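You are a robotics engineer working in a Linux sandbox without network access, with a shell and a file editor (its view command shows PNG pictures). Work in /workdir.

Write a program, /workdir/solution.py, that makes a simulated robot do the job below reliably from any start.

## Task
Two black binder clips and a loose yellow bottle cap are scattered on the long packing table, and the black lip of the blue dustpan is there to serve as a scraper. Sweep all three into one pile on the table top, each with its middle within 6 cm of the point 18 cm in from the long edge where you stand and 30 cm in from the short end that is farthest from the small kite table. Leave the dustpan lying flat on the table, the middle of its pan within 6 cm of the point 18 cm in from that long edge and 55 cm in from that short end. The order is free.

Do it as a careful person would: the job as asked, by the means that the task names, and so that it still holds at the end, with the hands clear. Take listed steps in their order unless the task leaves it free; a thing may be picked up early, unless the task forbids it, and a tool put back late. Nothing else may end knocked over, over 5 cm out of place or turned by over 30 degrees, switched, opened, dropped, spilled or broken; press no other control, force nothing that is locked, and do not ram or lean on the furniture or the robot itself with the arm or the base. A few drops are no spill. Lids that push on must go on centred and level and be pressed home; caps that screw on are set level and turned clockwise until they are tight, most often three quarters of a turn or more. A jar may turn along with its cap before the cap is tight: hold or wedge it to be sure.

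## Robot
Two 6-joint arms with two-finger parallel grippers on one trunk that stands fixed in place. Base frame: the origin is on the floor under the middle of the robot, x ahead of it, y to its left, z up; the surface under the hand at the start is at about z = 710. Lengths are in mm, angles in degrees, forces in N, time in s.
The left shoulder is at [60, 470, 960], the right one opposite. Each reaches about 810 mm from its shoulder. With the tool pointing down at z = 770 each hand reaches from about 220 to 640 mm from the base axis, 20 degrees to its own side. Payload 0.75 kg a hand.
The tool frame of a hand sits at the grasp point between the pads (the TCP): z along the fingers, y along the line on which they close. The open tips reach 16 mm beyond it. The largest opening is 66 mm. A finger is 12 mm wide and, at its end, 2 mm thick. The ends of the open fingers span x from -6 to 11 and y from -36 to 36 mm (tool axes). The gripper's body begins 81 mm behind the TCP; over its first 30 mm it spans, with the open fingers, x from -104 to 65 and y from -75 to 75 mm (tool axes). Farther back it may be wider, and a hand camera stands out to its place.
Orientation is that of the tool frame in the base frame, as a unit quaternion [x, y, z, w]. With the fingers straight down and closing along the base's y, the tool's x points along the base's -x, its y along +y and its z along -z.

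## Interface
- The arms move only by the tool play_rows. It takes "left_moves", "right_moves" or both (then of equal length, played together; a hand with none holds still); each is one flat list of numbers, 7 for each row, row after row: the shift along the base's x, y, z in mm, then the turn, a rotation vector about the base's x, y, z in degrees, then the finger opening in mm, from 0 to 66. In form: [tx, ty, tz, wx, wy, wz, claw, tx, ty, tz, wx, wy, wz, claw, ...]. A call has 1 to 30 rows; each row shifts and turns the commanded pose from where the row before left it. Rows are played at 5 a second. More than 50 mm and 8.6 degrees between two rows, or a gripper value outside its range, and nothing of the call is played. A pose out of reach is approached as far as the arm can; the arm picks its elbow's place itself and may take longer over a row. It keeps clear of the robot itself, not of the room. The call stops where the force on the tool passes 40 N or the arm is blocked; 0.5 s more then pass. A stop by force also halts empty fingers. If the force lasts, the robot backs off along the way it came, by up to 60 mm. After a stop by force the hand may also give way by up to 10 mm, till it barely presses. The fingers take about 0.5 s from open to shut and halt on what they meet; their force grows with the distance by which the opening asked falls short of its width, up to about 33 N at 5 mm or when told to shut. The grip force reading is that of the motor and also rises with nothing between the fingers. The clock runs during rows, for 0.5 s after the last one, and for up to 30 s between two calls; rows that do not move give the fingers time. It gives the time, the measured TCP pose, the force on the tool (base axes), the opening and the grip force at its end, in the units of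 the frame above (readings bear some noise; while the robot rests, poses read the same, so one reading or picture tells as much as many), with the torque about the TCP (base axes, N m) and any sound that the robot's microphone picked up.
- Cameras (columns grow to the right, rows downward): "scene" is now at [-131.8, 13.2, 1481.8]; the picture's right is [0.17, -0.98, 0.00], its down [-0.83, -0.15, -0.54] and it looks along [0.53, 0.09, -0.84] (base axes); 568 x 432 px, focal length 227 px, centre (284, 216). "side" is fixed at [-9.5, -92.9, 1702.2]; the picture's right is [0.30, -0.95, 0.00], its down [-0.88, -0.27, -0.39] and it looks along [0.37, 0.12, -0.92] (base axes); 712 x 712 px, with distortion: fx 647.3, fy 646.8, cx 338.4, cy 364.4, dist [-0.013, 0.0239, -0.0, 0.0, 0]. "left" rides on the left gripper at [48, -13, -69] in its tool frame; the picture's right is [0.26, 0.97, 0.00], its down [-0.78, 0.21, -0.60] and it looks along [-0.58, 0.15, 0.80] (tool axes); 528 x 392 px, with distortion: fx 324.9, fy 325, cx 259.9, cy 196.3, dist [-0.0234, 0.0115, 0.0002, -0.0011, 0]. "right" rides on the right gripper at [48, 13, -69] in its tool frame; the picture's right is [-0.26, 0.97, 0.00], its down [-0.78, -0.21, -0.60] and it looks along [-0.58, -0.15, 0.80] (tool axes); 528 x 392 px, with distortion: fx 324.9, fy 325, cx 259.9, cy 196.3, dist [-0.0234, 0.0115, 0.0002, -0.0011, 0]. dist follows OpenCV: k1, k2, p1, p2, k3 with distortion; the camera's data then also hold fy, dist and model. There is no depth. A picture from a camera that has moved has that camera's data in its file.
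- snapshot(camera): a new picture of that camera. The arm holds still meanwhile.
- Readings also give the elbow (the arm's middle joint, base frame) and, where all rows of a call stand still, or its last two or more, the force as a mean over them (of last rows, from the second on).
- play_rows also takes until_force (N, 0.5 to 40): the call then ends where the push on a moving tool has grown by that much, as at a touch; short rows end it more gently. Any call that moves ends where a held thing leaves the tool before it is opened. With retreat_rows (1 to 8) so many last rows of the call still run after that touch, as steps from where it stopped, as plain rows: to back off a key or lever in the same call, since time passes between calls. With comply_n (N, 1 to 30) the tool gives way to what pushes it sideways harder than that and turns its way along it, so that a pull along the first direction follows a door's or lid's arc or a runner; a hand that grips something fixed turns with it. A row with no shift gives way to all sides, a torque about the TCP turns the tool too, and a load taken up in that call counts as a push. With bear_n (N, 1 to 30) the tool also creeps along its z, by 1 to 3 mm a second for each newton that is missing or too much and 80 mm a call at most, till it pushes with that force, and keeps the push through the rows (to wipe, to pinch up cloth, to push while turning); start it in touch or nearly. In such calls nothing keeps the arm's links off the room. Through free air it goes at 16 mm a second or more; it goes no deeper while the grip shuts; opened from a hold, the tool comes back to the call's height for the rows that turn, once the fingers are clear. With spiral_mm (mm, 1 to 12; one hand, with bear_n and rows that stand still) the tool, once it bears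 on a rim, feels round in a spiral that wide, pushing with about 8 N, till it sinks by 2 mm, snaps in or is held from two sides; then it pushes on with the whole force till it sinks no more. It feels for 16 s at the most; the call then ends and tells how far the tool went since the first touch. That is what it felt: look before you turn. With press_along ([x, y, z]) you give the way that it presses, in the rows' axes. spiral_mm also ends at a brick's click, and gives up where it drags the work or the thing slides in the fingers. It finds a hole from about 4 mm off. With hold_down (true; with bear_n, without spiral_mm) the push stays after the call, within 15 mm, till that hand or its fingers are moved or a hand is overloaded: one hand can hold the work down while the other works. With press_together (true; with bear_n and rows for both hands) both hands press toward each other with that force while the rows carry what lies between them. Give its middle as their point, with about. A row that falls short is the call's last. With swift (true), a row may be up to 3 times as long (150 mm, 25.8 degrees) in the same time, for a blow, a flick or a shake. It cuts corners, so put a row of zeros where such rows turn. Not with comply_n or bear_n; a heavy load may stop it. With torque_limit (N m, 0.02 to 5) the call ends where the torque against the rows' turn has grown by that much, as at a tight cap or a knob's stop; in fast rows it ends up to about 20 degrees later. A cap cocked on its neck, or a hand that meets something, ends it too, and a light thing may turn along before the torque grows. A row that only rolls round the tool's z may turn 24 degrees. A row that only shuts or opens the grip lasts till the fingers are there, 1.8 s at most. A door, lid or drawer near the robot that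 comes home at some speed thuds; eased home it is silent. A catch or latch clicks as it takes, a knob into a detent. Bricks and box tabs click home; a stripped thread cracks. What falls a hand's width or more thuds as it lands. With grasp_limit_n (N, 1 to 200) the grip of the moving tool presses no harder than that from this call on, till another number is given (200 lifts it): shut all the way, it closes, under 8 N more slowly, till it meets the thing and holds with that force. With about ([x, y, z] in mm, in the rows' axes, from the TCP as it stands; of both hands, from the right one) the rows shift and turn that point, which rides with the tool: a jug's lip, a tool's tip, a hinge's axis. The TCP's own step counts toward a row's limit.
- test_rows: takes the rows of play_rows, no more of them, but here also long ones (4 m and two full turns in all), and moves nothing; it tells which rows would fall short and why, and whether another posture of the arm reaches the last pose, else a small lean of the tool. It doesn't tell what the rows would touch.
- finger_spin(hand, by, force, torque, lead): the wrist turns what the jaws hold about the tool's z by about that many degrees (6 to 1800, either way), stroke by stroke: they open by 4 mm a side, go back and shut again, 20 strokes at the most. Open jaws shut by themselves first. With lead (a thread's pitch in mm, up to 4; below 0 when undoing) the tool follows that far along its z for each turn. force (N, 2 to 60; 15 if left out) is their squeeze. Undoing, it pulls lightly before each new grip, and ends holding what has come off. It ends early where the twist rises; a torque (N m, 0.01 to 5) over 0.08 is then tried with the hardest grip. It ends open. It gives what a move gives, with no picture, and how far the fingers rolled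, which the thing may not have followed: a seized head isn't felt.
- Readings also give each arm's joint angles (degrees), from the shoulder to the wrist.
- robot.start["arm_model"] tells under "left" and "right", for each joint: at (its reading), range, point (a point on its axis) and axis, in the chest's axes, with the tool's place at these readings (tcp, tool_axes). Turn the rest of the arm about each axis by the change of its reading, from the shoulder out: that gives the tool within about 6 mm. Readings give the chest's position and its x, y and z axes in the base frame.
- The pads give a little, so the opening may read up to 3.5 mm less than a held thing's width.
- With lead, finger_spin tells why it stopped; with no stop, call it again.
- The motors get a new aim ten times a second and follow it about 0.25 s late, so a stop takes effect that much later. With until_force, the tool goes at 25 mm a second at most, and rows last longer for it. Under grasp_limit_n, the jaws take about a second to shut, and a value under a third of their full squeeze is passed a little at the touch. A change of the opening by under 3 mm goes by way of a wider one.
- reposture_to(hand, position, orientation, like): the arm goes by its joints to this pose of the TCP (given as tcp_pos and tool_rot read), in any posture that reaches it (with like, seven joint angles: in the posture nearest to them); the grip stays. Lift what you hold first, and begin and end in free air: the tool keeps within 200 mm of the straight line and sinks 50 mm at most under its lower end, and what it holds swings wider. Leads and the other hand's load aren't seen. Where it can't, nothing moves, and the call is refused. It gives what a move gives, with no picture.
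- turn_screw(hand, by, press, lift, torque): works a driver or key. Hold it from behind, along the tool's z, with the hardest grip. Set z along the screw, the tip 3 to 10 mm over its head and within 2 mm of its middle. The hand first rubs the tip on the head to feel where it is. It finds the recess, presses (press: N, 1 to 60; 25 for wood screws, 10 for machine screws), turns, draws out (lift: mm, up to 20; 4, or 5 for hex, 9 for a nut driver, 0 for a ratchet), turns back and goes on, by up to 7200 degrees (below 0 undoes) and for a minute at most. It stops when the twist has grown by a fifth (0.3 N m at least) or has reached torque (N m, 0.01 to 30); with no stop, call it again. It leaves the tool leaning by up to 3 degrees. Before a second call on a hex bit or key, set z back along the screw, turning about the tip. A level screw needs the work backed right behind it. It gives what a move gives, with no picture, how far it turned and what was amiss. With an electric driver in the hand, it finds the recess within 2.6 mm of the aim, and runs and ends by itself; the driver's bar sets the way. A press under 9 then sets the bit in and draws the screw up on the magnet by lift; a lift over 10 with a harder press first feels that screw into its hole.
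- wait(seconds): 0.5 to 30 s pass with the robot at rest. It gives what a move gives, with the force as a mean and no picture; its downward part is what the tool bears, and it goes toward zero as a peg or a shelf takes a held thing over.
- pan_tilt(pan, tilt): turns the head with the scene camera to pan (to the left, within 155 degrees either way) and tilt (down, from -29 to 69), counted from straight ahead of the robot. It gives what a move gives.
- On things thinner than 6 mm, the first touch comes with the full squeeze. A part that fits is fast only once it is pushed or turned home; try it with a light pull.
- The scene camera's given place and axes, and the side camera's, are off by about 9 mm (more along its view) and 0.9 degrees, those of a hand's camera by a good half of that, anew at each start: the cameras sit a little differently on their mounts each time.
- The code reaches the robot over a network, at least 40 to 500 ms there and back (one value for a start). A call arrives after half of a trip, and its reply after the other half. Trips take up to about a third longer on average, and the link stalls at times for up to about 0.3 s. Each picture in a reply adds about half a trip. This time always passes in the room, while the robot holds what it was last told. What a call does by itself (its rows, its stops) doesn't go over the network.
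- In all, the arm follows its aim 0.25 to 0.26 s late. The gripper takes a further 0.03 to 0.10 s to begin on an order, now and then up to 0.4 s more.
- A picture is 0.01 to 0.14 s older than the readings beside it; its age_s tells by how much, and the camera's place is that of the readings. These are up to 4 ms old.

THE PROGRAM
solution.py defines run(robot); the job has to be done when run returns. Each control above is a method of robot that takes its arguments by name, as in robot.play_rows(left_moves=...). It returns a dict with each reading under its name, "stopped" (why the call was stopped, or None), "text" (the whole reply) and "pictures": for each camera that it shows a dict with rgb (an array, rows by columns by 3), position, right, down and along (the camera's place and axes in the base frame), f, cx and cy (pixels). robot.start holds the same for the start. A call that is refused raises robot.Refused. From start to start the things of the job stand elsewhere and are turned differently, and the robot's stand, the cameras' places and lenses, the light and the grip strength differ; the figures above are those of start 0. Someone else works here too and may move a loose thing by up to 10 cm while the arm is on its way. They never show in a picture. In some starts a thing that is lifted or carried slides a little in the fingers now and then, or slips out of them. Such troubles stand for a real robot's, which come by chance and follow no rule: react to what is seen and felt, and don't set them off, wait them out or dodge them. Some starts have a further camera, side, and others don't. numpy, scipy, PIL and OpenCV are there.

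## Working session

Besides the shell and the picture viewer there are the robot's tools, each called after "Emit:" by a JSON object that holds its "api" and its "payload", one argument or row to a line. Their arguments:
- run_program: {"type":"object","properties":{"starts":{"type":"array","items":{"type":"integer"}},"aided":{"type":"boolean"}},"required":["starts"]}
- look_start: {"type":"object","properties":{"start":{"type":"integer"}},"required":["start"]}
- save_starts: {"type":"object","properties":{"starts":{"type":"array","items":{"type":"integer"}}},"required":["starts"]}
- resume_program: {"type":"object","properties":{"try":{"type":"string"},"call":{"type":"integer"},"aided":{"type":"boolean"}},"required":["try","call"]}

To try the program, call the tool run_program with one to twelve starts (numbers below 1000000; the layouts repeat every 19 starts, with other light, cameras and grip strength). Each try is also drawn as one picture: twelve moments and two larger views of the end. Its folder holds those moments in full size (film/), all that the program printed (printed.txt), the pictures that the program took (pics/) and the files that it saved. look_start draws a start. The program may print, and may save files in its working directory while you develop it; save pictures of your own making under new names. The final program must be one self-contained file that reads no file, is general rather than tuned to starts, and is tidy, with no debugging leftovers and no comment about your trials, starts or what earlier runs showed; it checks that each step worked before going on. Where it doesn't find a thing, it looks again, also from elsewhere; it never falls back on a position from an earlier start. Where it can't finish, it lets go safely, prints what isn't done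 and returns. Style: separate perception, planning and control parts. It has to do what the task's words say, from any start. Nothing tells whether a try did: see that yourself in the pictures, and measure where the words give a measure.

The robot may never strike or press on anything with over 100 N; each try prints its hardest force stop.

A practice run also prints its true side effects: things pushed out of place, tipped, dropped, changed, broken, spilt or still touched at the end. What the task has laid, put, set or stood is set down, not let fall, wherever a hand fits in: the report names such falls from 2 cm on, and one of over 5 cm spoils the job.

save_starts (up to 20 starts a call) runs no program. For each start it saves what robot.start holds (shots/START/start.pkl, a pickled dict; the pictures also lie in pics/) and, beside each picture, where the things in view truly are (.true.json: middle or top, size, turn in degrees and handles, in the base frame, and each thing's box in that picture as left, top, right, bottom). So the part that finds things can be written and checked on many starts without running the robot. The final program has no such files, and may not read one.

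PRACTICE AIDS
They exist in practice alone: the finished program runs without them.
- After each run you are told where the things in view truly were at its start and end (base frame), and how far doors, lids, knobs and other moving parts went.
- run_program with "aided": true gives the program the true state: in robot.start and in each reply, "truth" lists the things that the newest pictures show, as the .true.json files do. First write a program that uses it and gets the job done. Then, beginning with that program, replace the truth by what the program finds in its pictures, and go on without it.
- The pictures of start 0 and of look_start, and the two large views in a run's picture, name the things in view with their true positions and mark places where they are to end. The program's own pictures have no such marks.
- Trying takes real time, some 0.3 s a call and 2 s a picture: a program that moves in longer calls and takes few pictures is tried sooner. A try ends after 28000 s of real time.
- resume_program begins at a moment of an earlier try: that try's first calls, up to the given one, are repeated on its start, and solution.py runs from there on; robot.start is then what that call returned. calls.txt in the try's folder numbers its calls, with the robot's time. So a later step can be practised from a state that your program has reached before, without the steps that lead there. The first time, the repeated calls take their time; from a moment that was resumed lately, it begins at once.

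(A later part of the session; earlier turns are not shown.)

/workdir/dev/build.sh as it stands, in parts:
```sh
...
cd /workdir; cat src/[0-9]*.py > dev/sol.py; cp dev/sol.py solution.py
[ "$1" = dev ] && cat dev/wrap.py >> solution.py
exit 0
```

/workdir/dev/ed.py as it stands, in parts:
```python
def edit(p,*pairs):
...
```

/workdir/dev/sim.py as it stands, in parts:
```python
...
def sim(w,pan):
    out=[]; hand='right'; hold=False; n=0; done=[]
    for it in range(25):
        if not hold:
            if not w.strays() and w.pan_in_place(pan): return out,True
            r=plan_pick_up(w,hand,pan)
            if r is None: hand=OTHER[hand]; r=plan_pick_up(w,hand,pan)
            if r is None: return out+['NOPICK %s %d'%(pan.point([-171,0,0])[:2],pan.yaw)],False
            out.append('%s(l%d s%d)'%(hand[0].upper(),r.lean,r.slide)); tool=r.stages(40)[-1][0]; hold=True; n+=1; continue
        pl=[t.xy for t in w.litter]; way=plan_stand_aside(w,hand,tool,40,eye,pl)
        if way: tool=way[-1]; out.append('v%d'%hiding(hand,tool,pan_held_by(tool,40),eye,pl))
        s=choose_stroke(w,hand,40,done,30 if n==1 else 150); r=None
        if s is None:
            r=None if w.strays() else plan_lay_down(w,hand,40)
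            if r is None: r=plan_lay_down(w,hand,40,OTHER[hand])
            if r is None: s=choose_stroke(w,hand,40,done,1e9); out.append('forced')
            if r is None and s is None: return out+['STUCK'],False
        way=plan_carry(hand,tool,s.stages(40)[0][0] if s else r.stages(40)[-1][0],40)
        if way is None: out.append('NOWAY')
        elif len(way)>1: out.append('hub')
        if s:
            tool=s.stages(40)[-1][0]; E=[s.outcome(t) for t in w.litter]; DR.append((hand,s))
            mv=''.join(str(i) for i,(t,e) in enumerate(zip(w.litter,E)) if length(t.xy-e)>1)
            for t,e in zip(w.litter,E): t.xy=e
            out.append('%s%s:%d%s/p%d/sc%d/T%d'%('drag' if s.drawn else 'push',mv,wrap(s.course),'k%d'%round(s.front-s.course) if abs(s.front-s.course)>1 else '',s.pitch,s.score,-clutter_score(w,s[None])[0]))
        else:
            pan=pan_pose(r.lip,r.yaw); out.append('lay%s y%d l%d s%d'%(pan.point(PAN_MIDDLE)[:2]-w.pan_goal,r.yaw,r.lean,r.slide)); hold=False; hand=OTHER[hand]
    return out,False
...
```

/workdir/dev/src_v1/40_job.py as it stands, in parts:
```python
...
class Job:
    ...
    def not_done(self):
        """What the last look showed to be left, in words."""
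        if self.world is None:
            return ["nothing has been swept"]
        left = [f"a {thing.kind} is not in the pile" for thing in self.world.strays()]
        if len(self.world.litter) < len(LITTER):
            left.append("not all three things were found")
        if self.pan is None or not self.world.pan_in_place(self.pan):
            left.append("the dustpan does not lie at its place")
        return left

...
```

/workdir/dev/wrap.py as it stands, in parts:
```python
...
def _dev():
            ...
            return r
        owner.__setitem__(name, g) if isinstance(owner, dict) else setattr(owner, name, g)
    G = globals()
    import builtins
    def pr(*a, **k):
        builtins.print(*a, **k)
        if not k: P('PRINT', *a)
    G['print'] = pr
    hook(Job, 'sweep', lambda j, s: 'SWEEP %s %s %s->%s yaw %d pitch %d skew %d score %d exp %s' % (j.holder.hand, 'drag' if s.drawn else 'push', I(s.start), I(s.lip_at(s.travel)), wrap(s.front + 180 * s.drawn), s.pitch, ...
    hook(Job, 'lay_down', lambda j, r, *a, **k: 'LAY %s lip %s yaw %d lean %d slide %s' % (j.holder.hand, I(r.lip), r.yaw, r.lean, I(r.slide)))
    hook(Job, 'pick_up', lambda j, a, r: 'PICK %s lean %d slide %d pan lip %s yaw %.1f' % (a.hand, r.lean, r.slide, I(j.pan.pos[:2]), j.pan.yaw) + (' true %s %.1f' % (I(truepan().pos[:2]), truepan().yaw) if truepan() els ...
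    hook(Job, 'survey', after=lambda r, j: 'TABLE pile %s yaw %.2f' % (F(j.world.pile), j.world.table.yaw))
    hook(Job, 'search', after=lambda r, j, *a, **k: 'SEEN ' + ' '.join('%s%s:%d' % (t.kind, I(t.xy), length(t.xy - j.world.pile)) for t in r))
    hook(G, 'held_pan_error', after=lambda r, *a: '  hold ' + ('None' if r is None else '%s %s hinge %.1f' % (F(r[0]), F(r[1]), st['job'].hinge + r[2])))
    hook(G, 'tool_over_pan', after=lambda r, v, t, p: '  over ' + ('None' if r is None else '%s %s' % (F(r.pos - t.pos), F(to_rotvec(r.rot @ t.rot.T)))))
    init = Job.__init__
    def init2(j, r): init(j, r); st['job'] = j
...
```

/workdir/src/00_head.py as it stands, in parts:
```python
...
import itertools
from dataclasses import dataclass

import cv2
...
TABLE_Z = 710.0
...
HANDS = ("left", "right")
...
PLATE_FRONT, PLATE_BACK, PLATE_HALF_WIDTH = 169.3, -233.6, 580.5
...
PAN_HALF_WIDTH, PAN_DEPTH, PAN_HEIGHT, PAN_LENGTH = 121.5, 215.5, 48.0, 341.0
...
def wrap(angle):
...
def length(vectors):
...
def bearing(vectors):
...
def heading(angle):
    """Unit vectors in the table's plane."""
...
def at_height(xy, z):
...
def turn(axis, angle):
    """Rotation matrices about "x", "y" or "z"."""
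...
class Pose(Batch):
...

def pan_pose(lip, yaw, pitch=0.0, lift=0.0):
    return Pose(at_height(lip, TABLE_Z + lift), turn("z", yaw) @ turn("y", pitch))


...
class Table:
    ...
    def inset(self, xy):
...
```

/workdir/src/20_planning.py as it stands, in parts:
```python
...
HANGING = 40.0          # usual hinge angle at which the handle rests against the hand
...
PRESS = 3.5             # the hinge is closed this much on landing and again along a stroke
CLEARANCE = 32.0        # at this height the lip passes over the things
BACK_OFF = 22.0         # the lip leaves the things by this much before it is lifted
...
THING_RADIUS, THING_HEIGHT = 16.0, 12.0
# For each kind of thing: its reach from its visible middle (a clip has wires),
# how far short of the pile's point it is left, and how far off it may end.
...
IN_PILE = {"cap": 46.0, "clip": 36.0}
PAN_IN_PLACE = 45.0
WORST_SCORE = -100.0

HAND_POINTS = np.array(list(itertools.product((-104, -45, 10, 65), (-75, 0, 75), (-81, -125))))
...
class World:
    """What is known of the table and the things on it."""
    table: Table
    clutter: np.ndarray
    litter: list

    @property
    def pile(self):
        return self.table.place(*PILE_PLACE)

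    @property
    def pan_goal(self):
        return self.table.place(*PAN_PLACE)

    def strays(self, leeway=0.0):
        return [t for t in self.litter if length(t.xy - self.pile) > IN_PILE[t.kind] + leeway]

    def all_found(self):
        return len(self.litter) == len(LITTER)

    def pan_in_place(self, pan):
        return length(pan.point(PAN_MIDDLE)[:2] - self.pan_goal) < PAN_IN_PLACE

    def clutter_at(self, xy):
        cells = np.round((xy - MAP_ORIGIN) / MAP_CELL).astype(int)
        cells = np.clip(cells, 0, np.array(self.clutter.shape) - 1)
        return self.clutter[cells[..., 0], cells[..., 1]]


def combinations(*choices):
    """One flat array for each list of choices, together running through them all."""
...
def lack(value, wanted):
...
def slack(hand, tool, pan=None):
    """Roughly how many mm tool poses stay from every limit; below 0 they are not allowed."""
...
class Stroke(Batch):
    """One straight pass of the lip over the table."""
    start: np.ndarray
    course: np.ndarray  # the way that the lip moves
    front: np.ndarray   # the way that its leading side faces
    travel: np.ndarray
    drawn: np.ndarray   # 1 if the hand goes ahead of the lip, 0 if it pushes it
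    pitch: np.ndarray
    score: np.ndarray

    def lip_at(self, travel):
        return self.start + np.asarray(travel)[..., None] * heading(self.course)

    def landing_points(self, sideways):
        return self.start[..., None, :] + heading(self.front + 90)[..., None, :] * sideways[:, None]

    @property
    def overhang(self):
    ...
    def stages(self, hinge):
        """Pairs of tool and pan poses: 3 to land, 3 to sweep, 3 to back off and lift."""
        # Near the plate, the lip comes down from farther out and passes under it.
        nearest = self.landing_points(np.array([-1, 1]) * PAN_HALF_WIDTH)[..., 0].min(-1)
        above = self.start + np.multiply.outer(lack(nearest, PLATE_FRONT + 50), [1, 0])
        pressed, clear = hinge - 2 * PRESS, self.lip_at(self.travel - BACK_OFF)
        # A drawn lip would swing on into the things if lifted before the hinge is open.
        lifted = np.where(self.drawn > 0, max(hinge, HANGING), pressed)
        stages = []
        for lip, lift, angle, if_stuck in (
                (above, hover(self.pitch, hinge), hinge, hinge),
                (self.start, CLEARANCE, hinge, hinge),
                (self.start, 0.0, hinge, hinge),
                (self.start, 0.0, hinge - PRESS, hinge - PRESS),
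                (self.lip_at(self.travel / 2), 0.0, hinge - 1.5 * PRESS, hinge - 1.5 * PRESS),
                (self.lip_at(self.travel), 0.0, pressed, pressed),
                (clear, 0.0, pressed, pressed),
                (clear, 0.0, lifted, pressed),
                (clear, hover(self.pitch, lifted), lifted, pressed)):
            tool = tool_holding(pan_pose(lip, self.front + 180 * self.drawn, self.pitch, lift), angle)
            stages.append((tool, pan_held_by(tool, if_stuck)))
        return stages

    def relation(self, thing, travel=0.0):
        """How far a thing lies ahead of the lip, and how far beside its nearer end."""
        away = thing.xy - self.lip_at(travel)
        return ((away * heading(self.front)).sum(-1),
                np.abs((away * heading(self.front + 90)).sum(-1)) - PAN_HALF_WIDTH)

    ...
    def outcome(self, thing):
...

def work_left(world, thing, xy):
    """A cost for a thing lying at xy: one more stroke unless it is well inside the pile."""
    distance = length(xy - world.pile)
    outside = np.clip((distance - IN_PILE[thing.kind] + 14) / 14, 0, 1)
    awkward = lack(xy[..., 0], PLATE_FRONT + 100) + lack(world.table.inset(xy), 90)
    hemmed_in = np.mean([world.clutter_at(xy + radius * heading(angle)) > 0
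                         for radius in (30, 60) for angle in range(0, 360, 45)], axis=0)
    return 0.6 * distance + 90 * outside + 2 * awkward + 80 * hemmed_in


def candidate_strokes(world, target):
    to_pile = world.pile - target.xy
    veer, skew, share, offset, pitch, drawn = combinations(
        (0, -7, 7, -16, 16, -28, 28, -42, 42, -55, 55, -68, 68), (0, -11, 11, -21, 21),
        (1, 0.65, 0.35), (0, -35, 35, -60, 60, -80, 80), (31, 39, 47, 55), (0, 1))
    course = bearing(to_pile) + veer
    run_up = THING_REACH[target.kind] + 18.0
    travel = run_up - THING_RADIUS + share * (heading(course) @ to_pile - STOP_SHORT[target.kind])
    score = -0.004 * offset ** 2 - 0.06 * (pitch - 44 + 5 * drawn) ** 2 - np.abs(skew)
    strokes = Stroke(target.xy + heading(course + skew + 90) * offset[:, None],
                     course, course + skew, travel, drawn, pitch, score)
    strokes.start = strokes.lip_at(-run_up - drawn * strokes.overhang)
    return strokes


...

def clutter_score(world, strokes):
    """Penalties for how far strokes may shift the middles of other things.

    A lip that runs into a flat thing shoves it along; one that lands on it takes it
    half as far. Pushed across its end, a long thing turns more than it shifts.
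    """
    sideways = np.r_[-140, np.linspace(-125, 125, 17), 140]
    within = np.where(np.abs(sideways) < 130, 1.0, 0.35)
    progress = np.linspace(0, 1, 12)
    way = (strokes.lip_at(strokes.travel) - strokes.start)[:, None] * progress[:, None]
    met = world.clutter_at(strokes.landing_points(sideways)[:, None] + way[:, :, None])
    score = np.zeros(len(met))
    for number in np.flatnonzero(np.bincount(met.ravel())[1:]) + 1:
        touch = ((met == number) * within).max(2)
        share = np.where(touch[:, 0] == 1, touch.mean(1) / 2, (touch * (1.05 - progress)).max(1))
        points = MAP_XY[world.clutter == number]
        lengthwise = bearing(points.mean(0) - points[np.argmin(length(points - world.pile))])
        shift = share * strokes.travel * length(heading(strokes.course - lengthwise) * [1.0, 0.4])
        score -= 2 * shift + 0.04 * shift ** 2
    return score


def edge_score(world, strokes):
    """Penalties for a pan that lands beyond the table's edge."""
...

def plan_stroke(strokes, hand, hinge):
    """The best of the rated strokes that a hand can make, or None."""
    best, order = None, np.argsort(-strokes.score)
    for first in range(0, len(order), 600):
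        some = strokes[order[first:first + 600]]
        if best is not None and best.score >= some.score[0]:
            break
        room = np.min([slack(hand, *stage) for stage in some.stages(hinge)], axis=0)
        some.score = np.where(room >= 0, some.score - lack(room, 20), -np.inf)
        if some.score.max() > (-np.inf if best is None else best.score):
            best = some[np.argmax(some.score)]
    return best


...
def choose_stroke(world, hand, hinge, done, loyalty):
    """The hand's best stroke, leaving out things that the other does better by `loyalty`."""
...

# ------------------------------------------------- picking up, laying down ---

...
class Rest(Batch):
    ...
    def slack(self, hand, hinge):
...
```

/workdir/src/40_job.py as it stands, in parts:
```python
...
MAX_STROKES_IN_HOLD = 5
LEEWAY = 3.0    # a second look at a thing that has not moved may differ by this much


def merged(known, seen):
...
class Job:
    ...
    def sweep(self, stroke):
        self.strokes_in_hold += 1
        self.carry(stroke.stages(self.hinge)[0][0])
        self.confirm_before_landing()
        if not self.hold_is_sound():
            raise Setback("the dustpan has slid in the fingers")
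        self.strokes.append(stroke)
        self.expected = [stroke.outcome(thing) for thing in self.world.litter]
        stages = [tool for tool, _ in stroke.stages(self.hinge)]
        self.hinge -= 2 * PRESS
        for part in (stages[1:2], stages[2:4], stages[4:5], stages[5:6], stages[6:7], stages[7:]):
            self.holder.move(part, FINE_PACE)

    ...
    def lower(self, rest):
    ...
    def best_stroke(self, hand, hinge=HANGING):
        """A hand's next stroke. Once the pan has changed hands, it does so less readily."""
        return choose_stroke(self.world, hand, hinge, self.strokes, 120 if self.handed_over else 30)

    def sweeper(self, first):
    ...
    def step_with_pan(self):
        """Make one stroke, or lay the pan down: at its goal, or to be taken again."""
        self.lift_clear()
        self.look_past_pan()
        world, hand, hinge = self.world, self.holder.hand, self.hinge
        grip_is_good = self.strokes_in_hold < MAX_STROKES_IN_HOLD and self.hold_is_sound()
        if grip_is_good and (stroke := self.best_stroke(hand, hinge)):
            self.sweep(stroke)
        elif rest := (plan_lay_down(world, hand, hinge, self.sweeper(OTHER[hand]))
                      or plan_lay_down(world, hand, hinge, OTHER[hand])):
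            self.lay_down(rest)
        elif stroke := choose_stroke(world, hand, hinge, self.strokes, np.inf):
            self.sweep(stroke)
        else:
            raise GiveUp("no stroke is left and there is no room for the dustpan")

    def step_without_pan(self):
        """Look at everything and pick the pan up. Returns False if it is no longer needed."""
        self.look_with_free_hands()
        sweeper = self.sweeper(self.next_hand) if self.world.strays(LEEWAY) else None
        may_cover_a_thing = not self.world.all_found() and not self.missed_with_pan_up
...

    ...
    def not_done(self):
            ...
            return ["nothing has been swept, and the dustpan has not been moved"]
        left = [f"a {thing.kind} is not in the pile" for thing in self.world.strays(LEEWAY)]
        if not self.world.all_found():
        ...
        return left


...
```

```bash
cd /workdir/dev && python - <<'E'
from ed import edit
s=open('../src/20_planning.py').read()
def cut(a,b): return s[s.index(a):s.index(b)]
edit('src/00_head.py','''def pan_pose(lip, yaw, pitch=0.0, lift=0.0):
    return Pose(at_height(lip, TABLE_Z + lift), turn("z", yaw) @ turn("y", pitch))
''','''def pan_pose(lip, yaw, pitch=0.0, lift=0.0, bank=0.0):
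    """The pan with the lower end of its lip `lift` above the table."""
    height = TABLE_Z + lift + PAN_HALF_WIDTH * np.abs(np.sin(np.radians(bank)))
    return Pose(at_height(lip, height), turn("z", yaw) @ turn("x", bank) @ turn("y", pitch))
''')
edit('src/20_planning.py',
'''CLEARANCE = 32.0 ''','''BANK = 5.5              # tilted sideways by this much, the lip scrapes with one end only
CLEARANCE = 32.0 ''',
cut('# For each kind of thing','PAN_IN_PLACE'),'''# For each kind of thing: its reach from its visible middle (a clip has wires), the
# share of the lip's sideways motion that it follows, how far short of the pile's
# point it is left, and how far off it may end.
THING_REACH = {"cap": 17.0, "clip": 40.0}
FOLLOWING = {"cap": 0.3, "clip": 0.7}
STOP_SHORT = {"cap": 20.0, "clip": 12.0}
IN_PILE = {"cap": 46.0, "clip": 35.0}
''',
'''    pitch: np.ndarray
    score''','''    pitch: np.ndarray
    bank: np.ndarray    # above 0, the left end of the leading side is up
    score''',
'''    @property
    def overhang''','''    def gap_at(self, sideways):
        """The lip's height over the table at places along it."""
        slope = np.radians(self.bank)[..., None]
        return PAN_HALF_WIDTH * np.abs(slope) + sideways * slope

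    @property
    def overhang''',
'''        stages = []
        for lip, lift, angle, if_stuck''','''        yaw, bank = self.front + 180 * self.drawn, self.bank * (1 - 2 * self.drawn)
        stages = []
        for lip, lift, angle, if_stuck''',
'pan_pose(lip, self.front + 180 * self.drawn, self.pitch, lift)','pan_pose(lip, yaw, self.pitch, lift, bank)',
cut('    def relation(','def work_left'),'''    def relation(self, xy, travel=0.0):
        """How far a place lies ahead of the lip, and how far to the left of its middle."""
        away = xy - self.lip_at(travel)
        return (away * heading(self.front)).sum(-1), (away * heading(self.front + 90)).sum(-1)

    def meeting(self, thing):
        """Where a thing ends up, and where along the lip it is met and is left."""
        ahead, _ = self.relation(thing.xy)
        forward, leftward = np.moveaxis(heading(self.course - self.front), -1, 0)
        free_run = (ahead - THING_RADIUS - self.drawn * self.overhang) / forward
        _, met_at = self.relation(thing.xy, free_run)
        shove = lack(free_run, self.travel) * ((ahead > 0) & (np.abs(met_at) < PAN_HALF_WIDTH + 28))
        slip = (1 - FOLLOWING[thing.kind]) * shove * leftward
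        way = shove[..., None] * heading(self.course) - slip[..., None] * heading(self.front + 90)
        return thing.xy + way, np.stack([met_at, met_at - slip], axis=-1)


''',
cut('    veer, skew, share','def clutter_score'),'''    veer, skew, share, offset, banked, pitch, drawn = combinations(
        (0, -7, 7, -16, 16, -28, 28, -42, 42, -55, 55, -68, 68), (0, -11, 11, -21, 21),
        (1, 0.65, 0.35), (0, -35, 35, -60, 60, -80, 80), (0, 1), (31, 39, 47, 55), (0, 1))
    aim = bearing(to_pile) + veer
    front = aim + FOLLOWING[target.kind] * skew
    run_up = THING_REACH[target.kind] + 18.0
    travel = run_up - THING_RADIUS + share * (heading(aim) @ to_pile - STOP_SHORT[target.kind])
    effort = 0.004 * offset ** 2 + 0.06 * (pitch - 44 + 5 * drawn) ** 2 + np.abs(skew) + 15 * banked
    strokes = Stroke(target.xy + heading(front + 90) * offset[:, None], front - skew, front,
                     travel, drawn, pitch, BANK * banked * np.sign(offset), -effort)
    strokes.start = strokes.lip_at(-run_up - drawn * strokes.overhang)
    return strokes[(banked == 0) | (np.abs(offset) > 50)]


def litter_score(world, strokes, thing, is_target):
    """What strokes gain or spoil for one thing; -inf where they must not be made."""
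    ahead, sideways = strokes.relation(thing.xy)
    under_pan = (ahead > 0) == (strokes.drawn > 0)
    landing = np.hypot(lack(under_pan * strokes.overhang, np.abs(ahead)),
                       lack(PAN_HALF_WIDTH, np.abs(sideways)))
    farthest, contact = strokes.meeting(thing)
    grazed = ((np.abs(contact) > PAN_HALF_WIDTH - 30) | (strokes.gap_at(contact) > 7.5)).any(1)
    after = np.where(grazed[:, None], thing.xy, farthest)
    score = (work_left(world, thing, thing.xy) - work_left(world, thing, after)
             - 4 * lack(landing, THING_REACH[thing.kind] + 12)
             - grazed * np.minimum(length(farthest - thing.xy), 40))
    allowed = ((landing > 25)
               & (world.table.inset(farthest) >= min(70, world.table.inset(thing.xy) - 5))
               & (farthest[:, 0] >= min(PLATE_FRONT + 80, thing.xy[0] - 5)))
    if is_target:
        allowed &= length(after - world.pile) < length(thing.xy - world.pile) - 10
    return np.where(allowed, score, -np.inf)


''',
'''    within = np.where(np.abs(sideways) < 130, 1.0, 0.35)
''','''    chance = (np.where(np.abs(sideways) < 130, 1.0, 0.35)
              * np.interp(strokes.gap_at(sideways), [4, 10], [1.0, 0.1]))
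''',
'''        touch = ((met == number) * within).max(2)
        share = np.where(touch[:, 0] == 1, touch.mean(1) / 2, (touch * (1.05 - progress)).max(1))
''','''        touch = ((met == number) * chance[:, None]).max(2)
        share = (touch * (1.05 - progress)).max(1) * np.where(touch[:, 0] == 1, 0.6, 1.0)
''',
'score -= 2 * shift + 0.04 * shift ** 2','score -= 3 * shift',
'''one that lands on it takes it
    half as far. Pushed''','''one that lands on it takes it
    less far. Pushed''')
edit('src/40_job.py','stroke.outcome(thing)','stroke.meeting(thing)[0]')
edit('dev/sim.py','s.outcome(t)','s.meeting(t)[0]',"'drag' if s.drawn else 'push',mv","('B' if s.bank else '')+('drag' if s.drawn else 'push'),mv")
edit('dev/wrap.py','s.outcome(t)','s.meeting(t)[0]','skew %d score','skew %d bank %d score','round(s.front - s.course),','round(s.front - s.course), s.bank,')
E
./build.sh dev; python sim.py
```

```text
0 True 3.6s R(l8 s0) lay[  0. -32.] y-90 l0 s0 L(l24 s0) v0 drag1:-77/p39/sc183/T0 v0 drag02:46/p39/sc149/T0 v0 drag02:121/p39/sc160/T0 v0 lay[0. 0.] y-60 l16 s0
1 True 1.8s R(l8 s0) hub drag01:-18k21/p55/sc174/T0 v0 push02:136/p55/sc177/T0 push0:70/p47/sc92/T0 lay[0. 0.] y-180 l8 s0
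2 True 3.4s R(l8 s35) drag2:137k21/p31/sc149/T0 v0 push0:60/p55/sc123/T0 v0 lay[ 0. 32.] y-60 l8 s0 L(l24 s0) v0 drag1:-55k-11/p55/sc109/T0 v0 hub lay[ 0. 24.] y-60 l24 s0
3 True 3.7s R(l8 s0) push02:118/p31/sc184/T0 lay[ 32. -32.] y-75 l0 s0 L(l24 s0) drag0:34/p39/sc169/T0 v0 push1:-101/p47/sc145/T0 lay[0. 0.] y-60 l16 s0
4 True 3.2s R(l0 s70) push02:123/p39/sc177/T0 lay[0. 0.] y-90 l8 s0 L(l24 s0) drag0:31/p31/sc179/T0 v0 Bpush1:-108k-21/p47/sc53/T53 lay[0. 0.] y-75 l24 s35
5 True 3.6s R(l8 s0) lay[0. 0.] y-90 l-15 s0 L(l24 s0) v1 drag1:-70/p47/sc185/T0 v0 drag0:53/p39/sc155/T0 v0 Bdrag2:177/p39/sc41/T86 v0 lay[0. 0.] y-60 l16 s0
6 True 3.5s R(l8 s0) lay[  0. -96.] y-60 l8 s0 L(l16 s0) v0 drag02:130/p39/sc174/T8 v0 drag0:45/p39/sc156/T0 v0 drag1:-56/p39/sc156/T0 v0 lay[0. 0.] y-60 l8 s0
7 True 3.4s R(l8 s35) drag2:158k21/p39/sc106/T0 v0 lay[0. 0.] y-90 l8 s0 L(l24 s0) drag0:53/p31/sc138/T0 v0 Bdrag1:-109/p47/sc85/T100 v0 lay[0. 0.] y-75 l24 s35
8 True 3.6s R(l8 s0) drag2:135k21/p47/sc73/T0 v0 push02:60/p47/sc167/T0 v0 lay[0. 0.] y-60 l8 s0 L(l24 s0) drag1:-78k11/p55/sc240/T0 v0 hub lay[0. 0.] y-60 l24 s0
9 True 3.4s R(l8 s0) push02:124/p47/sc167/T0 hub lay[0. 0.] y-75 l8 s0 L(l24 s0) hub drag1:-44k21/p55/sc269/T0 v0 drag0:40/p39/sc163/T0 v0 lay[0. 0.] y-60 l24 s0
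10 True 3.6s R(l8 s35) push02:134/p47/sc130/T0 lay[0. 0.] y-90 l8 s0 L(l24 s0) drag0:56/p31/sc148/T0 v0 push1:-104k-11/p47/sc105/T0 lay[0. 0.] y-75 l24 s35
11 True 3.5s R(l8 s0) drag2:142k21/p31/sc111/T0 v0 lay[ 0. 32.] y-60 l8 s0 L(l24 s0) v0 drag1:-104k11/p47/sc157/T0 v0 drag0:53/p39/sc152/T0 v0 lay[0. 0.] y-60 l24 s0
12 True 6.2s R(l8 s35) push2:53k11/p39/sc-26/T0 v0 push2:75/p31/sc-21/T0 v0 lay[0. 0.] y-90 l-15 s0 L(l24 s0) v0 drag1:-91/p39/sc158/T0 v0 drag0:53/p39/sc155/T0 v0 drag2:162k-21/p31/sc110/T58 v0 lay[0. 0.] y-60 l16 s0
13 True 3.1s R(l8 s35) lay[  0. -32.] y-90 l0 s0 L(l24 s0) v0 drag1:-71/p47/sc202/T0 v0 drag0:53/p39/sc155/T0 v0 drag2:132/p31/sc163/T0 v0 lay[0. 0.] y-60 l16 s0
14 True 3.1s R(l0 s0) drag02:133/p55/sc155/T0 v0 push0:56/p55/sc113/T0 v0 lay[ 0. 32.] y-60 l8 s0 L(l24 s0) v0 drag1:-71/p55/sc113/T19 v0 hub lay[ 0. 24.] y-60 l24 s0
15 True 3.3s R(l8 s0) lay[ -0. -32.] y-30 l8 s0 L(l24 s0) v0 drag01:-24/p47/sc195/T0 v0 drag02:60/p39/sc154/T0 v0 drag2:141/p39/sc143/T0 v0 lay[0. 0.] y-60 l16 s0
16 True 4.7s R(l8 s35) lay[0. 0.] y-90 l8 s0 L(l24 s0) v0 Bdrag1:-66/p47/sc198/T16 v0 drag0:53/p31/sc138/T0 v0 drag2:128/p31/sc-33/T6 v0 Bdrag2:137/p39/sc-43/T35 v0 Bpush2:-95/p47/sc-41/T26 Bdrag2:137/p39/sc-45/T28 v0 Bpush2:-96/p47/sc-40/T17 Bdrag2:-176k11/p47/sc-11/T97 v0 lay[0. 0.] y-75 l24 s35
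17 True 3.5s R(l8 s35) push2:131k11/p47/sc112/T0 hub lay[ 32. -32.] y-90 l8 s35 L(l24 s35) drag02:53/p31/sc224/T0 v0 Bdrag1:-97k-11/p47/sc97/T41 v0 lay[ 0. -0.] y-105 l24 s70
18 True 3.8s R(l0 s0) hub lay[  0. -32.] y-90 l0 s0 L(l24 s0) v0 drag0:53/p39/sc155/T0 v0 drag2:136/p39/sc150/T7 v0 drag1:-53/p55/sc137/T17 v0 lay[0. 0.] y-60 l16 s0
```

View /workdir/pics/a.png

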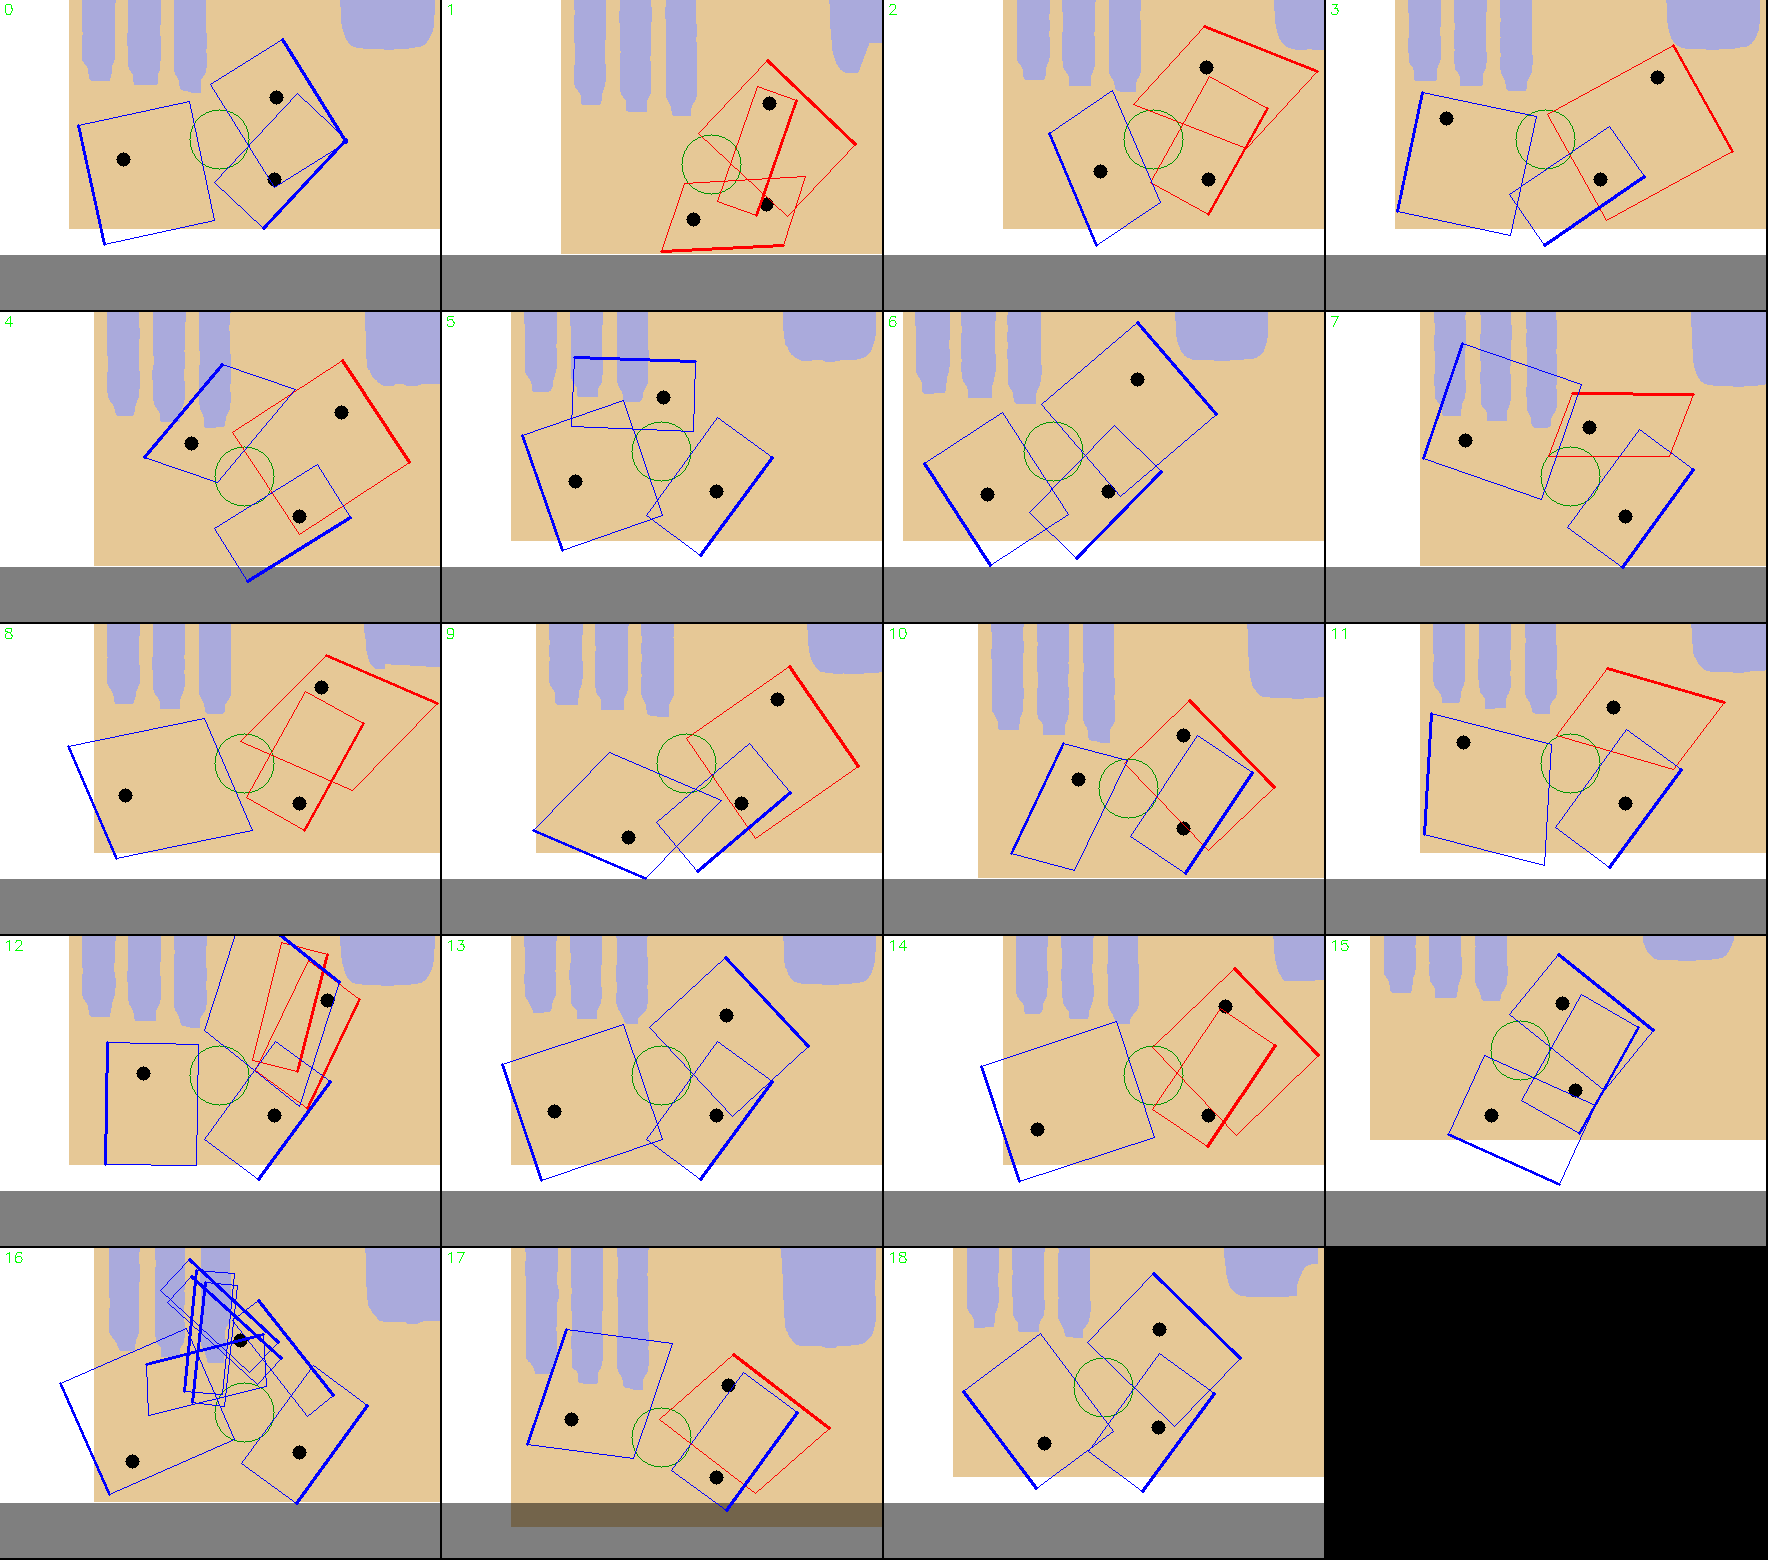

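```bash
cd /workdir/dev && python - <<'E'
from ed import edit
s=open('../src/20_planning.py').read()
def cut(a,b): return s[s.index(a):s.index(b)]
edit('src/20_planning.py',
'WORST_SCORE = -100.0\n','''
# Plans are rated in points; one is worth about a millimetre of the way to the pile.
EXTRA_STROKE, DEAD_END, GOOD_ENOUGH, WORST_SCORE = 25.0, 60.0, 70.0, -200.0
''',
cut('def candidate_strokes','def litter_score'),'''def candidate_strokes(target, aims, distance):
    """Strokes that move a thing by a distance in one of some directions."""
    aim, skew, offset, banked, pitch, drawn = combinations(
        aims, (0, -11, 11, -21, 21), (0, -35, 35, -60, 60, -80, 80), (0, 1), (31, 39, 47, 55), (0, 1))
    front = aim + FOLLOWING[target.kind] * skew
    run_up = THING_REACH[target.kind] + 18.0
    travel = (run_up - THING_RADIUS + distance * heading(front - aim)[:, 0]) / heading(skew)[:, 0]
    effort = 0.004 * offset ** 2 + 0.06 * (pitch - 44 + 5 * drawn) ** 2 + np.abs(skew) + 15 * banked
    strokes = Stroke(target.xy + heading(front + 90) * offset[:, None], front - skew, front,
                     travel, drawn, pitch, BANK * banked * np.sign(offset), -effort)
    strokes.start = strokes.lip_at(-(run_up + drawn * strokes.overhang) / heading(skew)[:, 0])
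    return strokes[(banked == 0) | (np.abs(offset) > 50)]


''',
'def litter_score(world, strokes, thing, is_target):','def litter_score(world, strokes, thing):',
'''    if is_target:
        allowed &= length(after - world.pile) < length(thing.xy - world.pile) - 10
''','',
'''    def all_found(self):''','''    def after(self, stroke):
        return replace(self, litter=[replace(t, xy=stroke.meeting(t)[0]) for t in self.litter])

    def all_found(self):''',
cut('def plan_stroke(','# ------------------------------------------------- picking'),'''def rated(world, strokes, made):
    """The strokes that may be made, with their scores; repeating an earlier one rates lower."""
    for thing in world.litter:
        strokes.score += litter_score(world, strokes, thing)
    strokes.score += clutter_score(world, strokes) + edge_score(world, strokes)
    for earlier in made:
        strokes.score -= 25 * ((strokes.drawn == earlier.drawn)
                               & (np.abs(wrap(strokes.front - earlier.front)) < 25)
                               & (length(strokes.start - earlier.start) < 80))
    return strokes[strokes.score > WORST_SCORE]


def best_in_reach(strokes, hand, hinge):
    """The best of the rated strokes that a hand can make, or None."""
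    best, order = None, np.argsort(-strokes.score)
    for first in range(0, len(order), 300):
        some = strokes[order[first:first + 300]]
        if best is not None and best.score >= some.score[0]:
            break
        room = np.min([slack(hand, *stage) for stage in some.stages(hinge)], axis=0)
        some.score = np.where(room >= 0, some.score - lack(room, 20), -np.inf)
        if some.score.max() > (-np.inf if best is None else best.score):
            best = some[np.argmax(some.score)]
    return best


@dataclass
class StrokePlanner:
    """Chooses strokes for one hand, leaving to the other what it does better by `loyalty`."""
    hand: str
    hinge: float
    loyalty: float
    made: list

    def best_of(self, world, strokes, hands=HANDS):
        """For each hand that can make one of the strokes: its worth, the hand and the stroke."""
        strokes = rated(world, strokes, self.made)
        for hand in hands:
            if stroke := best_in_reach(strokes, hand, self.hinge if hand == self.hand else HANGING):
                yield stroke.score - self.loyalty * (hand != self.hand), hand, stroke

    def direct(self, world, index):
        thing = world.litter[index]
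        way = world.pile - thing.xy
        aims = bearing(way) + np.array([0, -1, 1]) * np.degrees(np.arctan2(16, length(way)))
        return self.best_of(world, candidate_strokes(thing, aims, length(way) - STOP_SHORT[thing.kind]))

    def detours(self, world, index):
        """First strokes to places from which a second one does better."""
        thing = world.litter[index]
        way = world.pile - thing.xy
        for veer, distance in itertools.product(range(-80, 81, 20), (45, 90, 150)):
            if length(way - distance * heading(bearing(way) + veer)) > length(way) + 30:
                continue
            strokes = candidate_strokes(thing, [bearing(way) + veer], distance)
            for worth, hand, stroke in self.best_of(world, strokes, [self.hand]):
                rest = [option[0] for option in self.direct(world.after(stroke), index)]
                yield worth - EXTRA_STROKE + max(rest + [-DEAD_END]), hand, stroke

    def next_stroke(self, world):
        best_worth, best = WORST_SCORE, None
        for index, thing in enumerate(world.litter):
            if world.in_pile(thing):
                continue
            options = list(self.direct(world, index))
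            if all(worth < work_left(world, thing, thing.xy) - GOOD_ENOUGH for worth, *_ in options):
                options += self.detours(world, index)
            for worth, hand, stroke in sorted(options, key=lambda option: option[0])[-1:]:
                if hand == self.hand and worth > best_worth:
                    best_worth, best = worth, stroke
        return best


''',
cut('    def strays(','    def all_found'),'''    def in_pile(self, thing, leeway=0.0):
        return length(thing.xy - self.pile) <= IN_PILE[thing.kind] + leeway

    def strays(self):
        return [thing for thing in self.litter if not self.in_pile(thing, LEEWAY)]

''',
'PAN_IN_PLACE = 45.0\n','LEEWAY = 3.0            # a second look at a thing that has not moved may differ by this much\nPAN_IN_PLACE = 45.0\n',
'''    grazed = ((np.abs(contact) > PAN_HALF_WIDTH - 30) | (strokes.gap_at(contact) > 7.5)).any(1)
''','','farthest, contact = strokes','farthest, grazed = strokes',
'"""Where a thing ends up, and where along the lip it is met and is left."""','"""Where a thing ends up, and whether the lip may instead lose it on the way."""',
'''        return thing.xy + way, np.stack([met_at, met_at - slip], axis=-1)
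''','''        contact = np.stack([met_at, met_at - slip], axis=-1)
        grazed = (np.abs(contact) > PAN_HALF_WIDTH - 30) | (self.gap_at(contact) > 7.5)
        return thing.xy + way, grazed.any(-1)
''',
'''    return strokes[(banked == 0) | (np.abs(offset) > 50)]
''','''    return strokes[~strokes.meeting(target)[1] & ((banked == 0) | (offset != 0))]
''')
edit('src/00_head.py','import dataclass\n','import dataclass, replace\n')
edit('src/40_job.py','LEEWAY = 3.0    # a second look at a thing that has not moved may differ by this much\n','',
'self.world.strays(LEEWAY) else','self.world.strays() else','self.world.strays(LEEWAY)]','self.world.strays()]',
'[stroke.meeting(thing)[0] for thing in self.world.litter]','[thing.xy for thing in self.world.after(stroke).litter]',
'''        return choose_stroke(self.world, hand, hinge, self.strokes, 120 if self.handed_over else 30)
''','''        loyalty = 60 if self.handed_over else 30
        return StrokePlanner(hand, hinge, loyalty, self.strokes).next_stroke(self.world)
''','choose_stroke(world, hand, hinge, self.strokes, np.inf)','StrokePlanner(hand, hinge, np.inf, self.strokes).next_stroke(world)')
edit('dev/sim.py','choose_stroke(w,hand,40,done,30 if n==1 else 150)','StrokePlanner(hand,40,30 if n==1 else 60,done).next_stroke(w)','choose_stroke(w,hand,40,done,1e9)','StrokePlanner(hand,40,np.inf,done).next_stroke(w)')
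edit('src/20_planning.py','stroke.score - self.loyalty * (hand != self.hand)','stroke.score - (0.0 if own else self.loyalty)','''            if stroke := best_in_reach(strokes, hand, self.hinge if hand == self.hand else HANGING):''','''            own = hand == self.hand
            if stroke := best_in_reach(strokes, hand, self.hinge if own else HANGING):''')
E
./build.sh dev; python sim.py
```

```text
0 True 1.6s R(l8 s0) lay[  0. -32.] y-90 l0 s0 L(l24 s0) v0 drag1:-77/p39/sc183/T0 v0 drag02:47/p39/sc151/T0 v0 drag02:122/p39/sc161/T0 v0 lay[0. 0.] y-60 l16 s0
1 True 3.7s R(l8 s0) Bdrag1:-82k11/p31/sc17/T3 v0 push012:136/p55/sc148/T0 hub lay[96. 96.] y-45 l8 s0 L(l24 s0) Bdrag01:55k11/p31/sc264/T0 v0 lay[0. 0.] y-75 l24 s0
2 True 3.6s R(l8 s35) drag2:145k11/p39/sc156/T0 v0 push0:60/p55/sc123/T0 v0 Bdrag012:-72k-21/p31/sc-123/T35 v0 push012:67/p47/sc293/T0 v0 lay[0. 0.] y-180 l8 s0
3 True 2.9s R(l8 s0) push02:118/p31/sc184/T0 lay[ 32. -32.] y-75 l0 s0 L(l24 s0) drag0:34/p39/sc169/T0 v0 drag1:-97/p47/sc165/T0 v0 lay[0. 0.] y-60 l16 s0
4 True 5.4s R(l0 s70) push02:123/p39/sc177/T0 drag0:-1/p55/sc64/T0 v0 push0:94/p47/sc124/T0 lay[  0. -32.] y-75 l8 s0 L(l24 s0) Bpush012:-98k-11/p47/sc-63/T53 drag012:114/p47/sc165/T2 v0 lay[0. 0.] y-75 l24 s35
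5 True 6.8s R(l8 s0) lay[0. 0.] y-90 l-15 s0 L(l24 s0) v1 drag1:-70/p47/sc185/T0 v0 drag0:53/p39/sc155/T0 v0 Bdrag2:177/p39/sc41/T86 v0 lay[0. 0.] y-60 l16 s0
6 True 1.3s R(l8 s0) lay[  0. -96.] y-60 l8 s0 L(l16 s0) v0 drag02:134/p39/sc187/T0 v0 drag1:-56/p39/sc156/T0 v0 drag0:49/p39/sc152/T0 v0 lay[0. 0.] y-60 l8 s0
7 True 4.7s R(l8 s35) drag2:160k21/p39/sc106/T0 v0 lay[0. 0.] y-90 l8 s0 L(l24 s0) drag0:53/p31/sc138/T0 v0 Bdrag1:-109/p47/sc85/T100 v0 lay[0. 0.] y-75 l24 s35
8 True 4.9s R(l8 s0) drag2:-145/p31/sc-23/T0 v0 push02:96/p39/sc245/T0 lay[0. 0.] y-60 l8 s0 L(l24 s0) drag01:-78k11/p55/sc241/T0 v0 hub drag0:15/p47/sc129/T0 v1 lay[0. 0.] y-60 l24 s0
9 True 4.0s R(l8 s0) push02:124/p47/sc167/T0 hub lay[0. 0.] y-75 l8 s0 L(l24 s0) drag1:-77/p55/sc87/T0 v0 hub drag01:18k11/p47/sc327/T0 v0 lay[0. 0.] y-60 l24 s0
10 True 2.6s R(l8 s35) push02:134/p47/sc130/T0 lay[0. 0.] y-90 l8 s0 L(l24 s0) drag0:56/p31/sc148/T0 v0 push1:-106k-11/p47/sc105/T0 lay[0. 0.] y-75 l24 s35
11 True 2.6s R(l8 s0) drag2:142k21/p31/sc112/T0 v0 lay[ 0. 32.] y-60 l8 s0 L(l24 s0) v0 drag1:-100k11/p47/sc176/T0 v0 drag0:53/p39/sc152/T0 v0 lay[0. 0.] y-60 l24 s0
12 True 3.3s R(l8 s35) Bdrag2:-155/p31/sc-82/T39 v0 push02:92/p39/sc273/T0 lay[0. 0.] y-60 l8 s0 L(l16 s0) drag1:-91/p39/sc158/T0 v0 drag0:10/p39/sc129/T0 v0 lay[0. 0.] y-60 l16 s0
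13 True 3.1s R(l8 s35) drag2:172/p31/sc10/T0 v0 push02:67/p39/sc277/T0 v0 lay[0. 0.] y-60 l8 s0 L(l16 s0) drag01:-67/p47/sc207/T0 v0 lay[0. 0.] y-60 l16 s0
14 True 3.8s R(l0 s0) drag02:138/p47/sc160/T0 v0 push0:60/p55/sc123/T0 v0 lay[ 0. 32.] y-60 l8 s0 L(l24 s0) v0 hub drag1:-4/p39/sc8/T0 v0 drag1:-89/p55/sc218/T0 v0 hub lay[ 0. 24.] y-60 l24 s0
15 True 1.8s R(l8 s0) lay[ -0. -32.] y-30 l8 s0 L(l24 s0) v0 drag01:-24/p47/sc195/T0 v0 drag02:60/p39/sc154/T0 v0 drag2:148/p31/sc144/T0 v0 lay[0. 0.] y-60 l16 s0
16 True 4.7s R(l8 s35) drag2:-93k-11/p31/sc-152/T105 v0 drag2:148k21/p47/sc116/T0 v0 lay[0. 0.] y-90 l8 s0 L(l24 s0) Bdrag1:-66/p47/sc198/T16 v0 drag0:53/p31/sc138/T0 v0 lay[0. 0.] y-75 l24 s35
17 True 6.1s R(l8 s35) push2:129k11/p47/sc135/T0 drag0:-6/p39/sc75/T0 v0 push0:94/p39/sc143/T0 lay[ 32. -32.] y-90 l8 s35 L(l24 s35) Bdrag1:-96/p39/sc98/T60 v0 lay[ 0. -0.] y-105 l24 s70
18 True 6.0s R(l0 s0) hub drag2:176/p31/sc-5/T0 v0 push02:74k-11/p39/sc269/T0 v0 lay[0. 0.] y-60 l8 s0 L(l16 s0) drag01:-66/p47/sc90/T0 v0 drag01:20/p39/sc125/T0 v0 lay[0. 0.] y-60 l16 s0
```

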